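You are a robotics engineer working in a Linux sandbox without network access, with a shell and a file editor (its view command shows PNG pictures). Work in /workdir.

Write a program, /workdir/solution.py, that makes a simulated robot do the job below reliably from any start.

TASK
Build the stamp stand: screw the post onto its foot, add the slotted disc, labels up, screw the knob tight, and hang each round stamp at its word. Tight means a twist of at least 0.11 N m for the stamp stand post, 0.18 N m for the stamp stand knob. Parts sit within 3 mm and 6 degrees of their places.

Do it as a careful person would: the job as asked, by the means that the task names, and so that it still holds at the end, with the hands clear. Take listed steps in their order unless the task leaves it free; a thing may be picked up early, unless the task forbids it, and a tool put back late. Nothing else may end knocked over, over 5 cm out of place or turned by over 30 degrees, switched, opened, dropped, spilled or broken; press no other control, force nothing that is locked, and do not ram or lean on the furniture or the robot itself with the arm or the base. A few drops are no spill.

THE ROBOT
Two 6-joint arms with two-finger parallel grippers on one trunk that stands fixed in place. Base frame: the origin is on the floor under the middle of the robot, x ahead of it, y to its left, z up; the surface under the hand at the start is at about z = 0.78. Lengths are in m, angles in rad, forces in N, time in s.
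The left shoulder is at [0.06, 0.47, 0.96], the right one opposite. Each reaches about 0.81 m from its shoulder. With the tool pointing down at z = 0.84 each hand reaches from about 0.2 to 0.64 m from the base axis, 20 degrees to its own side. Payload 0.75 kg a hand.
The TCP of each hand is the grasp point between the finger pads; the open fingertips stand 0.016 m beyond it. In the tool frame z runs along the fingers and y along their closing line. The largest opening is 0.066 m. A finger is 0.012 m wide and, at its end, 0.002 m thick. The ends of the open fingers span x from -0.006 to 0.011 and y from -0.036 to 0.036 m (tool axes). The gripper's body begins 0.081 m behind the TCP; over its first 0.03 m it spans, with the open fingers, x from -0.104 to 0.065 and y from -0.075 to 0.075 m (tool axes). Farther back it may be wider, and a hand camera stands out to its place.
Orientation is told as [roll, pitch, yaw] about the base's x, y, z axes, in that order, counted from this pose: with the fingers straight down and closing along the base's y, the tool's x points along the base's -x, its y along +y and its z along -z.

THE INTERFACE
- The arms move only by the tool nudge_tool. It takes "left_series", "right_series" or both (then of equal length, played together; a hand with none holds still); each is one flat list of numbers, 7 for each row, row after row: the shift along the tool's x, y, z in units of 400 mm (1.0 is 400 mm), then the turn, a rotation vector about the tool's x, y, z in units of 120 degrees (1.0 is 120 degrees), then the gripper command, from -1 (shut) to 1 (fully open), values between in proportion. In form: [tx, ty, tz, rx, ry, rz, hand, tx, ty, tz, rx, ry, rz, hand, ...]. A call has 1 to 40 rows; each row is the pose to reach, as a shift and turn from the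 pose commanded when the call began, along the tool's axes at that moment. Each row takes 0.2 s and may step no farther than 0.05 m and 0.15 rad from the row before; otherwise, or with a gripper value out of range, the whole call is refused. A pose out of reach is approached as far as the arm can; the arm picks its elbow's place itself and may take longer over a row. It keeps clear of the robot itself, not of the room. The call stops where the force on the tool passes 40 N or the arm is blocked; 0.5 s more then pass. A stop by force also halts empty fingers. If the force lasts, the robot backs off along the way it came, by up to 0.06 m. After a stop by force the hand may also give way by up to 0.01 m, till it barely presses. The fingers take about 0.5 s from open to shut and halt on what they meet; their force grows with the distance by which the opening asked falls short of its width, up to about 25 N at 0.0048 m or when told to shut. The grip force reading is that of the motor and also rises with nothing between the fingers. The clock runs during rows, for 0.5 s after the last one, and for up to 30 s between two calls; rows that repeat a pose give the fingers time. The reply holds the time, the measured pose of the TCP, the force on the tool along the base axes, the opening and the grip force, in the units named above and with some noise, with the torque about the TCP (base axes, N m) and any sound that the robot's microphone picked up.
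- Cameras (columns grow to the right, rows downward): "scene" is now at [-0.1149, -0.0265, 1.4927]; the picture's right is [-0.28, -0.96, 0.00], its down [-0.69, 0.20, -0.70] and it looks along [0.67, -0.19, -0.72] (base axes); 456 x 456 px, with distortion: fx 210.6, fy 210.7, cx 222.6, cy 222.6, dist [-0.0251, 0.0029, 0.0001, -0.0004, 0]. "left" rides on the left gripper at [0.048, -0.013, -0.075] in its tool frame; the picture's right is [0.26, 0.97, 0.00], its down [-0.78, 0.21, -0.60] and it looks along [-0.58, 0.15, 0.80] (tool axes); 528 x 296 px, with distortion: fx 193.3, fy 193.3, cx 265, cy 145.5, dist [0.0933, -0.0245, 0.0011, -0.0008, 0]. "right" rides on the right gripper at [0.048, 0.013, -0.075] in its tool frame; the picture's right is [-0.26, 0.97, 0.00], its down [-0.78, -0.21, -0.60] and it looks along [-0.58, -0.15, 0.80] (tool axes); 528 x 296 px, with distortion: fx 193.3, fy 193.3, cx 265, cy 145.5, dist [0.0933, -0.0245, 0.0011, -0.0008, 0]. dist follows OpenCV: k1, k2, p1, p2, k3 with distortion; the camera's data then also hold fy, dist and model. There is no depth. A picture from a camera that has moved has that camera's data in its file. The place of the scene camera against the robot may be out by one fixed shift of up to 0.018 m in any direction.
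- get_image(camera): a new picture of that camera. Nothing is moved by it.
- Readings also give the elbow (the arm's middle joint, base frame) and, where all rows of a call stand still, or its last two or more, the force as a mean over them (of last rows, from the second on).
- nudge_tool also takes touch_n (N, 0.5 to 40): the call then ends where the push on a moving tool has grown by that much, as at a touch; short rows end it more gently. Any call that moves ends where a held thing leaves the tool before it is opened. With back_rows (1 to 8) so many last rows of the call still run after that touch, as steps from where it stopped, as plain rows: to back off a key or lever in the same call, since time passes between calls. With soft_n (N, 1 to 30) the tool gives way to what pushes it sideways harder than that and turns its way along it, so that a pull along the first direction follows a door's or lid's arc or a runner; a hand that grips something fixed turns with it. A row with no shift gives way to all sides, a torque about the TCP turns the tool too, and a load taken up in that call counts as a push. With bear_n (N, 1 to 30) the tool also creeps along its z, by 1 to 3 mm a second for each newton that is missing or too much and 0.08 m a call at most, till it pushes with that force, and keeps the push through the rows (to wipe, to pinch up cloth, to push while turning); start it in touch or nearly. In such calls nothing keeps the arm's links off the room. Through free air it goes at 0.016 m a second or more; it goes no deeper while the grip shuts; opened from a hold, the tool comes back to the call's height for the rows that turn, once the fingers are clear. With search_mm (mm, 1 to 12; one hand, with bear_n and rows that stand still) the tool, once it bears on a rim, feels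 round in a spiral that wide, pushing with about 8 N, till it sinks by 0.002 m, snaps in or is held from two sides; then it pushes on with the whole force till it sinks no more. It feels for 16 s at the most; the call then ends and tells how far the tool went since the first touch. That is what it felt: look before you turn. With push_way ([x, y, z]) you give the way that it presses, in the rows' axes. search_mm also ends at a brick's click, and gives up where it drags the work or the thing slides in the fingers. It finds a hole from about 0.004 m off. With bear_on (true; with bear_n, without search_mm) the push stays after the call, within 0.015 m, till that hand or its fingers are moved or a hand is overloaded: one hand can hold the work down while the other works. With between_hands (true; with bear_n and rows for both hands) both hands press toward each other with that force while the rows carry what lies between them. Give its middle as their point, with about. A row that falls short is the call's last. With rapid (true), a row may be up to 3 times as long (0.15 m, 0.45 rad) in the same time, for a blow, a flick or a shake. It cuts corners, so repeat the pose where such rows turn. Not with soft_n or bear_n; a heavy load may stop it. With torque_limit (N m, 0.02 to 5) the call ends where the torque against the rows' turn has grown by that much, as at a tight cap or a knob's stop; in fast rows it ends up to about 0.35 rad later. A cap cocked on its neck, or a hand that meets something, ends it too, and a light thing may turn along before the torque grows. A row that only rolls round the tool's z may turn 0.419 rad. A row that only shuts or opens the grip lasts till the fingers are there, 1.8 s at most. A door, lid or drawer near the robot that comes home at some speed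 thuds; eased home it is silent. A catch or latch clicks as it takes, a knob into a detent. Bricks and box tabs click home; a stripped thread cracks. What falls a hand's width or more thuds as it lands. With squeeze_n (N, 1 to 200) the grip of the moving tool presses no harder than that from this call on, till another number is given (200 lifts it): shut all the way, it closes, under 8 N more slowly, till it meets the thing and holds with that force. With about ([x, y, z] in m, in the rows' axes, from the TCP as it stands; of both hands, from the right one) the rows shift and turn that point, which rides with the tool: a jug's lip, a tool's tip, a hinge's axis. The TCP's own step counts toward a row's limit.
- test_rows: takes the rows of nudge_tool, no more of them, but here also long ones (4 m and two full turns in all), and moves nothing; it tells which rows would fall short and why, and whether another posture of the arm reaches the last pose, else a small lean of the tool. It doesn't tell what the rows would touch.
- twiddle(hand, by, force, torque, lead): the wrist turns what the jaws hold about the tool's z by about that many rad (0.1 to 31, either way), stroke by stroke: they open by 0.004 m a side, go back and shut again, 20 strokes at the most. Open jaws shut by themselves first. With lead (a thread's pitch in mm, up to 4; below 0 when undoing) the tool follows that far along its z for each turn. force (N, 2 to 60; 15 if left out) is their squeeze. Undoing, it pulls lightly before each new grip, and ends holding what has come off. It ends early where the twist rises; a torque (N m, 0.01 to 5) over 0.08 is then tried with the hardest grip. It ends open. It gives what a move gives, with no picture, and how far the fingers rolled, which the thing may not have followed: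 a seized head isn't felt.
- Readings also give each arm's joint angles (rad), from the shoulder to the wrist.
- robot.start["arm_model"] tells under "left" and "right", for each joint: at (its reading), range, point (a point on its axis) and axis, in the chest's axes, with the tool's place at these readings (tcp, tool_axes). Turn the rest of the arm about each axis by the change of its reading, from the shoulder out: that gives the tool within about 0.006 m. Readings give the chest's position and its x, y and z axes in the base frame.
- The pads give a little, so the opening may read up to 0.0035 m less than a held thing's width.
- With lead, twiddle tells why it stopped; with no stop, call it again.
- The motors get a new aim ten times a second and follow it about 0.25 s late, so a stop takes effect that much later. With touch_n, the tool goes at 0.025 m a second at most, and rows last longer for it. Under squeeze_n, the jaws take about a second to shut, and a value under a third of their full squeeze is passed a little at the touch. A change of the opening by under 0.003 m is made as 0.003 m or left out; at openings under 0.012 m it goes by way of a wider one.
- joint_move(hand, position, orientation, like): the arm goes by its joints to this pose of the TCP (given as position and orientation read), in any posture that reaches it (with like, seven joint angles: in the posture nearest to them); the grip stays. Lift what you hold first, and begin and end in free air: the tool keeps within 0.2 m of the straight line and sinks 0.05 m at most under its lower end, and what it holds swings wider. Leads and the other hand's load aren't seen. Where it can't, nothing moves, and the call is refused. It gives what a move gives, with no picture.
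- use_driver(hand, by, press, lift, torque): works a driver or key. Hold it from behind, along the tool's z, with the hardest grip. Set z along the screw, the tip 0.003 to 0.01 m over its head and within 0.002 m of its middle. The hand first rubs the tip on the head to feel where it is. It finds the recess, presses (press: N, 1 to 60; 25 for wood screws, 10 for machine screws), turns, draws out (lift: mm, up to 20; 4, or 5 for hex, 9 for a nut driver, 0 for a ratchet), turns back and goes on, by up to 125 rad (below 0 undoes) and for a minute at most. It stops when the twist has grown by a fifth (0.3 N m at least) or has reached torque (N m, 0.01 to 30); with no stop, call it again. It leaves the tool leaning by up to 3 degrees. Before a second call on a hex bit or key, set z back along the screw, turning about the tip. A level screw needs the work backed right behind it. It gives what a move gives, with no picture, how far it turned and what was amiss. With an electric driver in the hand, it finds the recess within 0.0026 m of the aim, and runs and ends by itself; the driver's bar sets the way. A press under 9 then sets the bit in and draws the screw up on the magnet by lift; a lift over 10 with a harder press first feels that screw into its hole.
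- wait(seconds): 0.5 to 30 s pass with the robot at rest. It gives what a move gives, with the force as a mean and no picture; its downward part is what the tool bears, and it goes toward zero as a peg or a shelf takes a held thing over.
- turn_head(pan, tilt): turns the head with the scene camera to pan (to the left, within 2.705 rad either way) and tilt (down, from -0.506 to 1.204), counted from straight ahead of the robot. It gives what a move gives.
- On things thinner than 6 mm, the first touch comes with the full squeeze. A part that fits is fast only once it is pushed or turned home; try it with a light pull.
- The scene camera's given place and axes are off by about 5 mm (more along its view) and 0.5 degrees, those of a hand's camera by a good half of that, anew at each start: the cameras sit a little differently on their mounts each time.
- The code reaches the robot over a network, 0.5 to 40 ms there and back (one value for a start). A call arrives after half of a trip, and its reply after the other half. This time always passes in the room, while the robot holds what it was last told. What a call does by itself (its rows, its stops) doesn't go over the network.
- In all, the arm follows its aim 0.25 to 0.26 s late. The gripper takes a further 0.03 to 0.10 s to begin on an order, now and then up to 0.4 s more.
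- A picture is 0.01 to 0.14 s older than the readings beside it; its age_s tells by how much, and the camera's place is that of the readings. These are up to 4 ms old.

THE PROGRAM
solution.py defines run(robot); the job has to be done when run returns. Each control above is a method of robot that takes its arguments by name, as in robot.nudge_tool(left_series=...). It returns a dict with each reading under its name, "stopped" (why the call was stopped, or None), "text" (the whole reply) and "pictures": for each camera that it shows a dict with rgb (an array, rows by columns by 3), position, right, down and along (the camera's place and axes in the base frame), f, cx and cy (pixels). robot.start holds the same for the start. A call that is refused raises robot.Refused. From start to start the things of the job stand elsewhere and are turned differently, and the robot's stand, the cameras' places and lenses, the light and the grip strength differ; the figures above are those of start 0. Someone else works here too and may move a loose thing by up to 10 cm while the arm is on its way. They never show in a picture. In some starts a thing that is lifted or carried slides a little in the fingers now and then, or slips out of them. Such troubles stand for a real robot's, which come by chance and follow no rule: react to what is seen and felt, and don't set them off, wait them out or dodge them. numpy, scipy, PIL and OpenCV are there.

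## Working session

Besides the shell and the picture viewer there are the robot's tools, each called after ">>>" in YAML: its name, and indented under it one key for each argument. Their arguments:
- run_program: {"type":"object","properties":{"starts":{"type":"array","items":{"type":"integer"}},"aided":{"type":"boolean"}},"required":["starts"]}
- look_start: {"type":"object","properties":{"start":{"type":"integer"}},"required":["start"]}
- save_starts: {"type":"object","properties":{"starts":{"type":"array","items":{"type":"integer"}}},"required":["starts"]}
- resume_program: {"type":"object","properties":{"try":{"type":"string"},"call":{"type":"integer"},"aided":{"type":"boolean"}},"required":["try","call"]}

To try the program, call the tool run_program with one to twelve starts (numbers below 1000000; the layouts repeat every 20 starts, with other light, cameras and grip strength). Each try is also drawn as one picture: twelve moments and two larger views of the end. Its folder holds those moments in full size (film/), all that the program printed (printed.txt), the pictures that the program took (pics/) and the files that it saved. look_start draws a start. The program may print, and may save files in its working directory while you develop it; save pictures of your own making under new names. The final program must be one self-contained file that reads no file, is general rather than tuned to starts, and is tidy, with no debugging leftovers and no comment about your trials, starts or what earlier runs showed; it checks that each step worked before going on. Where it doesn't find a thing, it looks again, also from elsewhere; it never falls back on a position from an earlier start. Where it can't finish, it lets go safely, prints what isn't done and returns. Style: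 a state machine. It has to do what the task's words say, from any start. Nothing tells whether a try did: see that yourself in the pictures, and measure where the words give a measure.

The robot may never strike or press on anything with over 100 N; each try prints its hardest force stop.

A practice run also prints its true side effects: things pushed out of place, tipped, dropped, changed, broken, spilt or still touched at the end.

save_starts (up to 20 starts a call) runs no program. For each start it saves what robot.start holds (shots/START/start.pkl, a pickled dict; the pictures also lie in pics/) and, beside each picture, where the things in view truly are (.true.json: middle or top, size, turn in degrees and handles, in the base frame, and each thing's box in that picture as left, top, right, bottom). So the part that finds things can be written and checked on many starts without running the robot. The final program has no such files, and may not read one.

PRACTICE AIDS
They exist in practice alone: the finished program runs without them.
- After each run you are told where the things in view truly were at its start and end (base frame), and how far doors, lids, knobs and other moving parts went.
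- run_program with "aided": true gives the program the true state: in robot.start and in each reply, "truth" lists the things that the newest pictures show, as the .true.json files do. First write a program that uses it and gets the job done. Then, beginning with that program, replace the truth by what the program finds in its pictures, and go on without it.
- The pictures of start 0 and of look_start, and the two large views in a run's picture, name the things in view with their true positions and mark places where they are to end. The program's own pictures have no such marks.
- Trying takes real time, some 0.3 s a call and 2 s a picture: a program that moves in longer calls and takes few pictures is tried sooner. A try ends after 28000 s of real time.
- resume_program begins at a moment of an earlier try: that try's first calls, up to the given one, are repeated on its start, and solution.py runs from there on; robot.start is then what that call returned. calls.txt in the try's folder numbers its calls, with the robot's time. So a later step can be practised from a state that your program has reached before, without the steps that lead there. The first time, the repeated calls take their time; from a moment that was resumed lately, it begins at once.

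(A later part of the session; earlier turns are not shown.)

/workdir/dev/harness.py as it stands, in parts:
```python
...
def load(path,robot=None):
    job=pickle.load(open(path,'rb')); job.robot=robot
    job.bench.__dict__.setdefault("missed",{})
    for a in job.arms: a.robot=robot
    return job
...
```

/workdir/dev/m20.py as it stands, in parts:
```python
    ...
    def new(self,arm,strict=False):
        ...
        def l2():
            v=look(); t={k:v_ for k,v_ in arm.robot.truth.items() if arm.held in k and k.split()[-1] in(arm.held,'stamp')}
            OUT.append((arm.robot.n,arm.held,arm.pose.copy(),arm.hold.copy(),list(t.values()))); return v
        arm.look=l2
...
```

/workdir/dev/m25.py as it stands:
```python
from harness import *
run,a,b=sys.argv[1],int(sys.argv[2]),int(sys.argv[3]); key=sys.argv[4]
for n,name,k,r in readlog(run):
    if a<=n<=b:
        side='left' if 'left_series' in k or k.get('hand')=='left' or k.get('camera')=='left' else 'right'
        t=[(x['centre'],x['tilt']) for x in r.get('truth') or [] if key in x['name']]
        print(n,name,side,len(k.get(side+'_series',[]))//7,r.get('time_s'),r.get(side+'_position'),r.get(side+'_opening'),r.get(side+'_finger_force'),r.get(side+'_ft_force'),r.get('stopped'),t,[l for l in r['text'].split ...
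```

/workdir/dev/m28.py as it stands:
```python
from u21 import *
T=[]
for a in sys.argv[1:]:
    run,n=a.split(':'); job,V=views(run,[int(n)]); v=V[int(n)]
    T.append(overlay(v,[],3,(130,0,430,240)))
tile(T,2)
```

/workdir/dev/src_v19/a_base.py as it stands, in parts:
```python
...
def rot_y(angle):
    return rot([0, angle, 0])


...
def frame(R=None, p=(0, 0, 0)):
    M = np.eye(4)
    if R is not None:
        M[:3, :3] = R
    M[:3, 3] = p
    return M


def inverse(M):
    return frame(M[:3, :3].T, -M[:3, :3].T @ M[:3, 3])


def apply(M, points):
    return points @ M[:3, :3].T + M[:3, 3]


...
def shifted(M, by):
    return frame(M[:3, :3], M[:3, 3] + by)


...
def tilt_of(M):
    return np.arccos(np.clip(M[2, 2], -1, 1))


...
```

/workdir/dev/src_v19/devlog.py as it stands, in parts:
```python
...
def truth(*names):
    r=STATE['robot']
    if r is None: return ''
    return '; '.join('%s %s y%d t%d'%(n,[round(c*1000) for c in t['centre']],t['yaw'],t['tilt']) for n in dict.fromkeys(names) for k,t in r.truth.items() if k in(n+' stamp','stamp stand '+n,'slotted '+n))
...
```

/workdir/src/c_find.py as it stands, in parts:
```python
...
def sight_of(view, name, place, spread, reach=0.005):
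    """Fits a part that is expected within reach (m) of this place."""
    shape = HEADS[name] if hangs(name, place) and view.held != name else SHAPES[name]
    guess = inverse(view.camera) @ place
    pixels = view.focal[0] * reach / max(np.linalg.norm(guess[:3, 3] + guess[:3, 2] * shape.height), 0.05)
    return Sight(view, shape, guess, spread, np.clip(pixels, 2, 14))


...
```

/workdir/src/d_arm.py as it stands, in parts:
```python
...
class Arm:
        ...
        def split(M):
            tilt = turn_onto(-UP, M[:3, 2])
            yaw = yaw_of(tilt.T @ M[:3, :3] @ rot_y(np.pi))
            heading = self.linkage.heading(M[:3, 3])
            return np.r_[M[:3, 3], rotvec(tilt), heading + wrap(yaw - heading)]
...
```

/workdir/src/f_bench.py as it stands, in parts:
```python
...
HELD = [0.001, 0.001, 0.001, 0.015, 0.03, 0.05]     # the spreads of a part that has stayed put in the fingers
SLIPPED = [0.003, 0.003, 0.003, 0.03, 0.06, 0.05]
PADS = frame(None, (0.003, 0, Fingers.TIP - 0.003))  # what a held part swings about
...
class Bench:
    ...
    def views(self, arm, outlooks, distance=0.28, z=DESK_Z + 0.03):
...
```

```bash
cd /workdir/dev; python3 m25.py 020_start110 55 64 post | cut -c1-220; rm -f ../v/a.png; python3 m28.py 020_start110:59 020_start110:126
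```

```text
55 nudge_tool right 3 116.0 [0.46, 0.0818, 0.8587] 0.0309 0.1 [8.2, 10.5, 0.0] None [([0.271, -0.353, 0.814], 0), ([0.457, 0.088, 0.838], 0)] []
56 nudge_tool right 1 116.9 [0.4602, 0.0814, 0.8582] 0.0188 30.4 [8.8, 11.6, -0.1] None [([0.271, -0.353, 0.814], 0), ([0.457, 0.087, 0.838], 0)] []
57 nudge_tool right 9 119.2 [0.4597, 0.0818, 0.8965] 0.0188 30.9 [-0.6, -0.8, -2.5] None [([0.271, -0.353, 0.814], 0), ([0.456, 0.086, 0.856], 1)] []
58 nudge_tool right 21 123.9 [0.3587, -0.242, 0.9122] 0.0188 31.0 [-1.9, -0.3, 3.2] None [([0.271, -0.353, 0.814], 0), ([0.356, -0.238, 0.872], 2)] []
59 get_image right 0 None None None None None None [([0.271, -0.353, 0.814], 0), ([0.356, -0.238, 0.872], 2)] []
60 nudge_tool right 5 125.7 [0.3626, -0.2388, 0.9113] 0.0188 31.6 [3.8, 4.1, 8.1] None [([0.271, -0.353, 0.814], 0), ([0.359, -0.234, 0.872], 6)] []
61 nudge_tool right 5 127.2 [0.3627, -0.239, 0.911] 0.0189 31.1 [2.4, 1.7, 9.5] None [([0.271, -0.353, 0.814], 0), ([0.359, -0.234, 0.872], 6)] []
62 nudge_tool right 5 128.7 [0.3625, -0.2393, 0.9093] 0.0189 30.6 [0.1, 0.4, 13.3] None [([0.271, -0.353, 0.814], 0), ([0.359, -0.234, 0.872], 6)] []
63 nudge_tool right 5 130.3 [0.3617, -0.241, 0.9095] 0.0189 31.2 [3.2, 2.7, 5.4] None [([0.271, -0.353, 0.814], 0), ([0.359, -0.236, 0.872], 5)] []
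64 nudge_tool right 5 131.9 [0.3611, -0.2405, 0.9085] 0.0189 31.0 [-2.8, -0.1, 10.5] None [([0.271, -0.353, 0.814], 0), ([0.358, -0.235, 0.872], 5)] []
```

View /workdir/v/a.png

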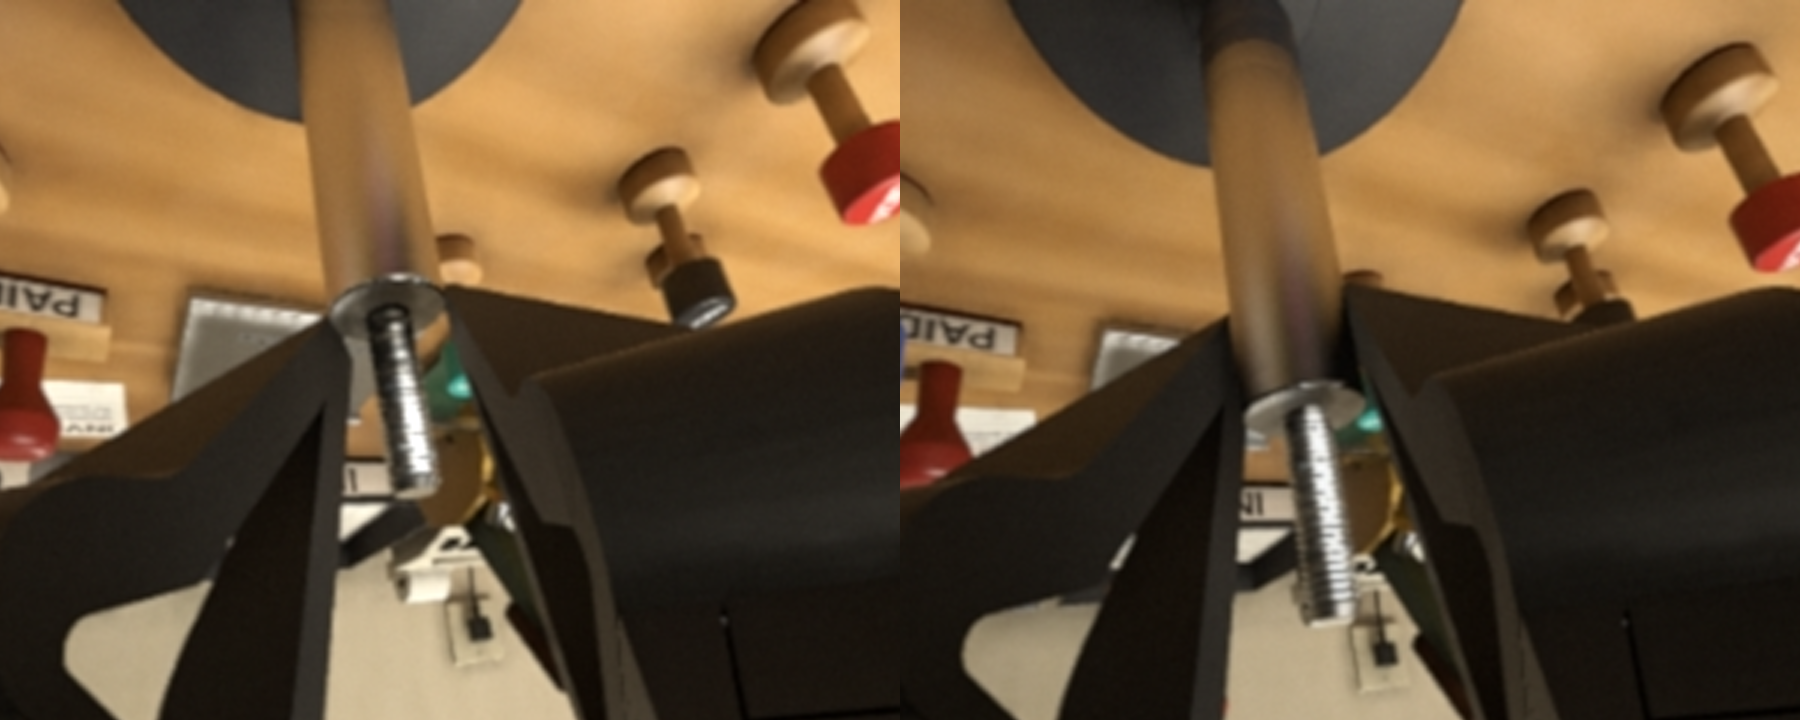

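```bash
cd /workdir/dev; rm -rf src_v20; cp -r ../src src_v20; head -30 replay2.py; sed -i 's/OUT.append((arm.robot.n,arm.held,arm.pose.copy(),arm.hold.copy(),list(t.values())))/OUT.append((arm.robot.n,arm.held,arm.pose.copy(),arm.hold.copy(),list(t.values())))/' m20.py; (time python3 m20.py 020_start106 020_start107 020_start110 020_start111 020_start112 > /tmp/a.txt 2>&1 &  python3 m20.py 020_start113 020_start114 020_start115 020_start116 020_start117 > /tmp/b.txt 2>&1; wait); cat /tmp/a.txt /tmp/b.txt | tail -20
```

```text
"replays each state of a run with the present sources, as far as the calls agree; writes dev/re_RUN.txt"
from harness import *
import devlog,g_job
class Done(BaseException): pass
class Fake:
    class Refused(Exception): pass
    def __init__(s,L): s.L={x[0]:x for x in L}; s.n=0; s.t=0; s.start=L[0][3]; s.truth={}
    def __getattr__(s,name):
        if name.startswith('_'): raise AttributeError(name)
        def call(**k):
            s.n+=1
            while name!='get_image' and s.n in s.L and s.L[s.n][1]!=name and s.L[s.n][1]!='get_image': s.n+=1
            if name!='get_image' and s.n in s.L and s.L[s.n][1]=='get_image': s.n-=1; return s.last
            while name=='get_image' and s.n in s.L and s.L[s.n][1]!=name and s.n<s.end: s.n+=1; s.feed()
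            if s.n not in s.L or s.n>s.end: raise Done(s.n)
            r=s.L[s.n][3]; s.t=r.get('time_s',s.t)
            if name!='get_image': s.last=r
            for t in r.get('truth') or []: s.truth[t['name']]=t
            return r
        return call
    def feed(s):
        for m in(s.n-1,s.n):
            r=s.L.get(m,[0,0,0,{}])[3]
            if 'left_position' in r:
                for a in s.job.arms: a.read(r)
only=sys.argv[1].split(',')
for run in sys.argv[2:]:
    R=Fake(readlog(run)); devlog.STATE.update(f=open(f're_{run}.txt','w'),robot=R)
    F=sorted(x for x in os.listdir(f'/workdir/runs/{run}') if x.startswith('state_'))
    for f in F:
PLACE_POST: the post has slipped from the grip
020_start106 31
020_start107 31
PLACE_POST: the post has swung in the fingers
020_start110 34
020_start111 35
020_start112 30
PLACE_KNOB: the knob is not where it was
020_start113 30
020_start114 34
020_start115 30
020_start116 37
020_start117 35
real	1m10.098s
user	1m8.348s
sys	0m1.069s
```

```bash
cd /workdir/dev; cat > m31.py <<'EOF'
"fits of held parts from many guesses round the hold at gripping"
from u21 import *
def variants(view,name,pose,hold,first):
    places=[shifted(pose@PADS@frame(rot_y(swing))@inverse(PADS)@first,-slide*UP) for slide in (0,0.005,0.01,.015,.02) for swing in (0,-0.06,0.06,-0.13,0.13,-0.22,0.22)]
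    s0=sight_of(view,name,pose@hold,HELD,.001); out=[s0]
    if name!='disc': out+=[sight_of(view,name,p,SLIPPED,.004) for p in places]
    return [(s.outline,s.count,s.place,s.merit) for s in out]
for run in sys.argv[1:]:
    H=pickle.load(open(f'held_{run}.pkl','rb')); job,V=views(run,[h[0] for h in H]); R=[]
    grips=[int(l[1:].split()[0]) for l in open(f'/workdir/runs/{run}/dev.txt') if '] grip ' in l]; firsts={}
    for n,name,pose,hold,t in H:
        if n not in V: continue
        first=firsts.setdefault(max(g for g in grips if g<n),hold)
        v=V[n]; v.held=name
        R.append((run,n,name,pose@hold,pose@first,v.truth.get(name),variants(v,name,pose,hold,first)))
    pickle.dump(R,open(f'hf2_{run}.pkl','wb'))
EOF
cat > m32.py <<'EOF'
import pickle,glob,sys; sys.path.insert(0,'/workdir/src')
from f_bench import *
R=[r for f in sorted(glob.glob('hf2_*.pkl')) for r in pickle.load(open(f,'rb'))]
def choose(r,pen,cap,gain=.06):
    run,n,name,exp,first,t,F=r; best=F[0]
    sc=lambda f:f[0]-.8*tilt_of(inverse(exp)@f[2])-pen*min(abs((inverse(exp)@f[2])[2,3]),cap)
    for f in F[1:]:
        if best[0]>.92: break
        if sc(f)>sc(best)+gain and f[1]>.7*best[1]: best=f
    return best
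for pen,cap in((0,0),(14,.005),(14,.008),(20,.006),(14,.02)):
    E={}; bad=[]
    for r in R:
        run,n,name,exp,first,t,F=r
        if not t or run=='016_start61' and 59<n<110: continue
        b=choose(r,pen,cap); k=name if name in('post','disc','knob') else 'stamp'
        h={'post':.058,'disc':.01,'knob':.009,'stamp':.0347}[k]
        e=(np.degrees(tilt_of(b[2]))-t['tilt'],(apply(b[2],h*UP)[2]-t['centre'][2])*1000)
        E.setdefault(k,[]).append(e)
        if abs(e[0])>3 or abs(e[1])>3: bad.append(f'{run[-3:]}/{n} {name} {e[0]:.0f}deg {e[1]:.1f}mm o{b[0]:.2f}')
    print(pen,cap,{k:np.sqrt(np.mean(np.array(v)**2,0)).round(1).tolist() for k,v in E.items()},bad)
print(len(R),sorted(round(float(r[6][0][0]),2) for r in R if r[2]=='post')[:20])
EOF
(python3 m31.py 020_start106 020_start107 020_start110 020_start111 020_start112 016_start14 016_start61 016_start64 016_start68 & python3 m31.py 020_start113 020_start114 020_start115 020_start116 020_start117 016_start73 016_start76 016_start77 016_start78 016_start79; wait); python3 m32.py
```

```text
0 0 {'post': [0.7, 0.8], 'stamp': [0.6, 0.8], 'disc': [0.9, 0.9], 'knob': [1.2, 1.0]} ['106/512 credit -4deg 2.7mm o0.84', '111/167 disc -6deg -1.7mm o0.37', '115/421 sent 4deg 1.2mm o0.93', '116/233 knob -4deg -0.3mm o0.92']
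14 0.005 {'post': [0.7, 0.8], 'stamp': [0.6, 0.8], 'disc': [0.9, 0.9], 'knob': [1.2, 1.0]} ['106/512 credit -4deg 2.7mm o0.84', '111/167 disc -6deg -1.7mm o0.37', '115/421 sent 4deg 1.2mm o0.93', '116/233 knob -4deg -0.3mm o0.92']
14 0.008 {'post': [0.7, 0.8], 'stamp': [0.6, 0.8], 'disc': [0.9, 0.9], 'knob': [1.2, 1.0]} ['106/512 credit -4deg 2.7mm o0.84', '111/167 disc -6deg -1.7mm o0.37', '115/421 sent 4deg 1.2mm o0.93', '116/233 knob -4deg -0.3mm o0.92']
20 0.006 {'post': [0.7, 0.9], 'stamp': [0.6, 0.8], 'disc': [0.9, 0.9], 'knob': [1.2, 1.0]} ['106/512 credit -4deg 2.7mm o0.84', '111/167 disc -6deg -1.7mm o0.37', '115/421 sent 4deg 1.2mm o0.93', '116/233 knob -4deg -0.3mm o0.92']
14 0.02 {'post': [0.7, 2.7], 'stamp': [0.6, 0.8], 'disc': [0.9, 0.9], 'knob': [1.2, 1.0]} ['106/512 credit -4deg 2.7mm o0.84', '110/59 post 2deg 21.7mm o0.62', '111/167 disc -6deg -1.7mm o0.37', '115/421 sent 4deg 1.2mm o0.93', '116/233 knob -4deg -0.3mm o0.92']
532 [0.47, 0.5, 0.55, 0.55, 0.58, 0.58, 0.58, 0.6, 0.6, 0.65, 0.66, 0.66, 0.66, 0.67, 0.67, 0.67, 0.68, 0.68, 0.7, 0.7]
```

```bash
cd /workdir; for r in 111 114 116; do echo == $r; grep -A400 "== PLACE_KNOB" runs/020_start$r/dev.txt | sed '/SCREW_KNOB/q' | grep "take\|over\|short\|held\|placed\|glide" | cut -c1-200; done; echo == 113;  grep -A400 "== PLACE_KNOB" runs/020_start113/dev.txt | sed '/SCREW_KNOB/q' | head -12 | cut -c1-200
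```

```text
== 111
[173 271] take knob 1.018 22
[181 285] held knob sup 0.85/0.90 n 30 d [  0.3   0.2   0.2   4.1 -23.2   0.1] at [ 424.7 -164.7  927.8]
[186 292] glide 1 [-0.69  0.53  0.54]
[186 292] over knob knob [423, -160, 930] y-84 t1; disc [424, -161, 897] y152 t0
[188 293] held knob sup 0.89/0.90 n 30 d [  0.1   0.   -0.1   0.  -10.4  -0.1] at [ 427.2 -163.1  918.3]
[188 293] short 4.522 [1.03 1.6  4.28] [0.6, 0.0, 1.0] knob [425, -159, 927] y-84 t1; disc [424, -161, 897] y152 t0
[190 295] held knob sup 0.87/0.96 n 29 d [ 0.1  0.1  0.1  0.2 -1.3  0.1] at [ 427.8 -162.2  929.7]
[192 298] glide 0 [-0.44  0.11 -0.47]
[192 298] over knob knob [425, -161, 929] y-84 t2; disc [424, -161, 897] y152 t0
[194 299] held knob sup 0.94/0.96 n 30 d [-0.1 -0.1 -0.1  2.  -0.5  0. ] at [ 428.8 -163.8  918.2]
[194 299] short 4.322 [2.59 1.04 4.25] [-2.1, 0.5, 0.8] knob [426, -160, 927] y-84 t2; disc [424, -161, 897] y152 t0
[196 300] held knob sup 0.90/0.95 n 29 d [ 0.2  0.1 -0.   3.3 -1.1 -0.3] at [ 425.1 -164.3  928. ]
[201 307] glide 1 [0.07 0.53 0.24]
[201 307] over knob knob [423, -159, 930] y-84 t2; disc [424, -161, 897] y152 t0
[203 309] held knob sup 0.90/0.92 n 29 d [-0.2 -0.1  0.  -1.4  6.3  0. ] at [ 426.5 -162.7  918.1]
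[203 309] short 4.346 [0.44 1.89 4.22] [2.5, 1.7, 0.9] knob [424, -159, 927] y-84 t2; disc [424, -161, 897] y152 t0
[205 310] held knob sup 0.91/0.96 n 29 d [ 0.1  0.   0.   2.1 -9.2  0. ] at [ 425.9 -165.2  929.3]
[207 313] glide 0 [-0.37 -0.51 -0.02]
[207 313] over knob knob [423, -163, 930] y-84 t3; disc [424, -161, 897] y152 t0
[209 315] held knob sup 0.92/0.92 n 29 d [ 0.   0.1  0.1  1.5 -9.9 -0. ] at [ 425.9 -165.1  914.7]
[209 315] short 0.671 [-0.45 -0.58  0.82] [-0.7, 0.0, 3.2] knob [423, -162, 924] y-83 t0; disc [424, -161, 897] y152 t0
[211 316] held knob sup 0.97/0.98 n 29 d [-0.   0.   0.1 -0.9 -3.6 -0. ] at [ 425.8 -165.1  914.8]
[211 316] short 4.793 [-0.5  -0.64  4.86] [-0.1, -0.8, 5.8] knob [423, -162, 924] y-83 t0; disc [424, -161, 897] y152 t0
[215 320] placed knob [423, -162, 924] y-83 t0; disc [424, -161, 897] y152 t0
== 114
[181 287] take knob 0.1047 0
[190 303] held knob sup 0.89/1.00 n 27 d [-0.2  0.1  0.5  2.9 -6.7 -0.2] at [ 306.5 -303.3  929.5]
[192 306] glide 0 [-0.2   0.28  1.37]
[192 306] over knob knob [311, -305, 931] y102 t0; disc [311, -305, 897] y12 t0
[194 307] held knob sup 0.74/0.87 n 27 d [-0.   0.   0.1  0.9 -1.2  0.1] at [ 307.3 -303.3  916. ]
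[194 307] short 2.96 [0.05 0.19 2.78] [-0.3, -0.5, 2.4] knob [311, -305, 926] y102 t0; disc [311, -305, 897] y12 t0
[196 309] held knob sup 0.88/0.99 n 28 d [-0.   0.1  0.1  2.9 -5.6 -0. ] at [ 308.3 -303.2  928.3]
[204 320] glide 2 [-0.08 -0.33 -0.36]
[204 320] over knob knob [312, -305, 930] y102 t1; disc [311, -305, 897] y12 t0
[206 321] held knob sup 0.82/0.92 n 28 d [-0.1  0.   0.1  0.3  1.7 -0. ] at [ 308.1 -303.6  916.9]
[206 321] short 3.757 [ 0.85 -0.09  3.81] [0.3, 0.7, 11.1] knob [312, -305, 927] y102 t1; disc [311, -305, 897] y12 t0
[208 323] held knob sup 0.91/1.00 n 27 d [-0.1 -0.1  0.2 -1.   4.7  0. ] at [ 306.2 -301.9  926.9]
[210 325] glide 0 [-0.26  0.01  0.1 ]
[210 325] over knob knob [310, -304, 930] y102 t1; disc [311, -305, 897] y12 t0
[212 327] held knob sup 0.82/0.96 n 28 d [ 0.1  0.2  0.1  1.1 -9.   0.1] at [ 306.5 -303.8  913.9]
[212 327] short 0.7366 [-0.42 -0.41  0.89] [1.5, 0.4, 4.5] knob [311, -305, 924] y102 t0; disc [311, -305, 897] y12 t0
[214 328] held knob sup 0.82/0.96 n 28 d [ 0.   0.   0.1  0.7 -5.9 -0.2] at [ 306.9 -303.9  914. ]
[214 328] short 4.892 [-0.42 -0.38  4.92] [-2.4, -2.8, 11.0] knob [311, -305, 924] y102 t0; disc [311, -305, 897] y12 t0
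[218 332] placed knob [311, -306, 924] y102 t0; disc [311, -305, 897] y12 t0
== 116
[204 325] take knob 1.018 22
[214 341] held knob sup 0.87/0.97 n 32 d [  0.4   0.1   0.4  -0.3 -19.3  -0. ] at [ 458.9 -147.3  931.4]
[216 344] glide 0 [-0.12 -0.57  1.33]
[216 344] over knob knob [458, -154, 931] y-143 t1; disc [458, -153, 897] y-49 t0
[218 346] held knob sup 0.81/0.92 n 32 d [ 0.1  0.  -0.1  0.7 -5.6 -0.2] at [ 462.6 -146.3  918.2]
[218 346] short 4.688 [1.95 0.53 4.56] [5.9, 5.2, 2.6] knob [460, -152, 927] y-142 t1; disc [458, -153, 897] y-49 t0
[220 347] held knob sup 0.83/0.94 n 32 d [ -0.    0.    0.1   0.7 -14.1   0.2] at [ 463.  -146.3  931.3]
[222 350] glide 0 [ 0.41 -0.15 -0.61]
[222 350] over knob knob [460, -153, 929] y-143 t2; disc [458, -153, 897] y-49 t0
[224 351] held knob sup 0.74/0.83 n 32 d [ 0.1 -0.  -0.1  3.5  7.6 -0.2] at [ 463.1 -146.7  918.3]
[224 351] short 4.748 [2.52 0.19 4.49] [-3.6, -3.4, -1.1] knob [461, -153, 927] y-143 t3; disc [458, -153, 897] y-49 t0
[226 353] held knob sup 0.85/0.94 n 32 d [-0.1  0.   0.   0.7  2.3  0. ] at [ 460.  -145.3  932.2]
[231 359] glide 1 [ 0.09  0.42 -1.74]
[231 359] over knob knob [458, -152, 928] y-142 t3; disc [458, -153, 897] y-49 t0
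[233 360] held knob sup 0.89/0.92 n 32 d [-0.4 -0.2 -0.3 -5.1 70.9  0.4] at [ 461.2 -145.6  916.7]
[233 360] short 3.294 [0.37 1.38 2.99] [1.3, 0.9, 4.5] knob [459, -151, 926] y-143 t8; disc [458, -153, 897] y-49 t0
[235 362] held knob sup 0.93/1.00 n 32 d [-0.3  0.   0.1  1.3 24.8 -0. ] at [ 459.8 -148.5  928.3]
[240 369] glide 1 [0.59 0.54 0.78]
[240 369] over knob knob [458, -154, 931] y-143 t3; disc [458, -153, 897] y-49 t0
[242 370] held knob sup 0.84/0.91 n 32 d [ -0.1   0.1   0.3   0.3 -24.2  -0.1] at [ 459.8 -146.9  914.7]
[242 370] short 0.6444 [-0.93  0.13  0.84] [0.9, 0.8, -0.4] knob [457, -153, 924] y-142 t0; disc [458, -153, 897] y-49 t0
[244 372] held knob sup 0.83/0.91 n 32 d [  0.    0.    0.2   2.6 -14.   -0. ] at [ 459.9 -147.   914.8]
[244 372] short 4.731 [-0.94  0.11  4.96] [-2.0, 1.4, 1.7] knob [457, -153, 924] y-142 t0; disc [458, -153, 897] y-49 t0
[248 376] placed knob [457, -153, 924] y-142 t0; disc [458, -153, 897] y-49 t0
== 113
[176 265] == PLACE_KNOB
[176 265] take knob 1.774 32
[178 269] locate knob sup 0.09/0.19 n 49 d [ 6.1 -0.4  0.4  0.2  1.   0. ] at [388.8 120.3 780.4]
[178 269] TROUBLE the knob is not where it was
[178 269] == RECOVER
[182 276] == SEARCH
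[190 297] stand by knob 0 False knob [443, 156, 789] y50 t0
[190 297] stand by disc 0.8918294 [ 0.45 -0.23  0.89] disc [455, -229, 897] y108 t0
[190 297] == SEARCH
[199 325] on stand knob 0 knob [443, 156, 789] y50 t0
[199 325] refind knob 0.8530844 [[0.   0.   1.  ]
 [0.44 0.15 0.78]] knob [443, 156, 789] y50 t0
```

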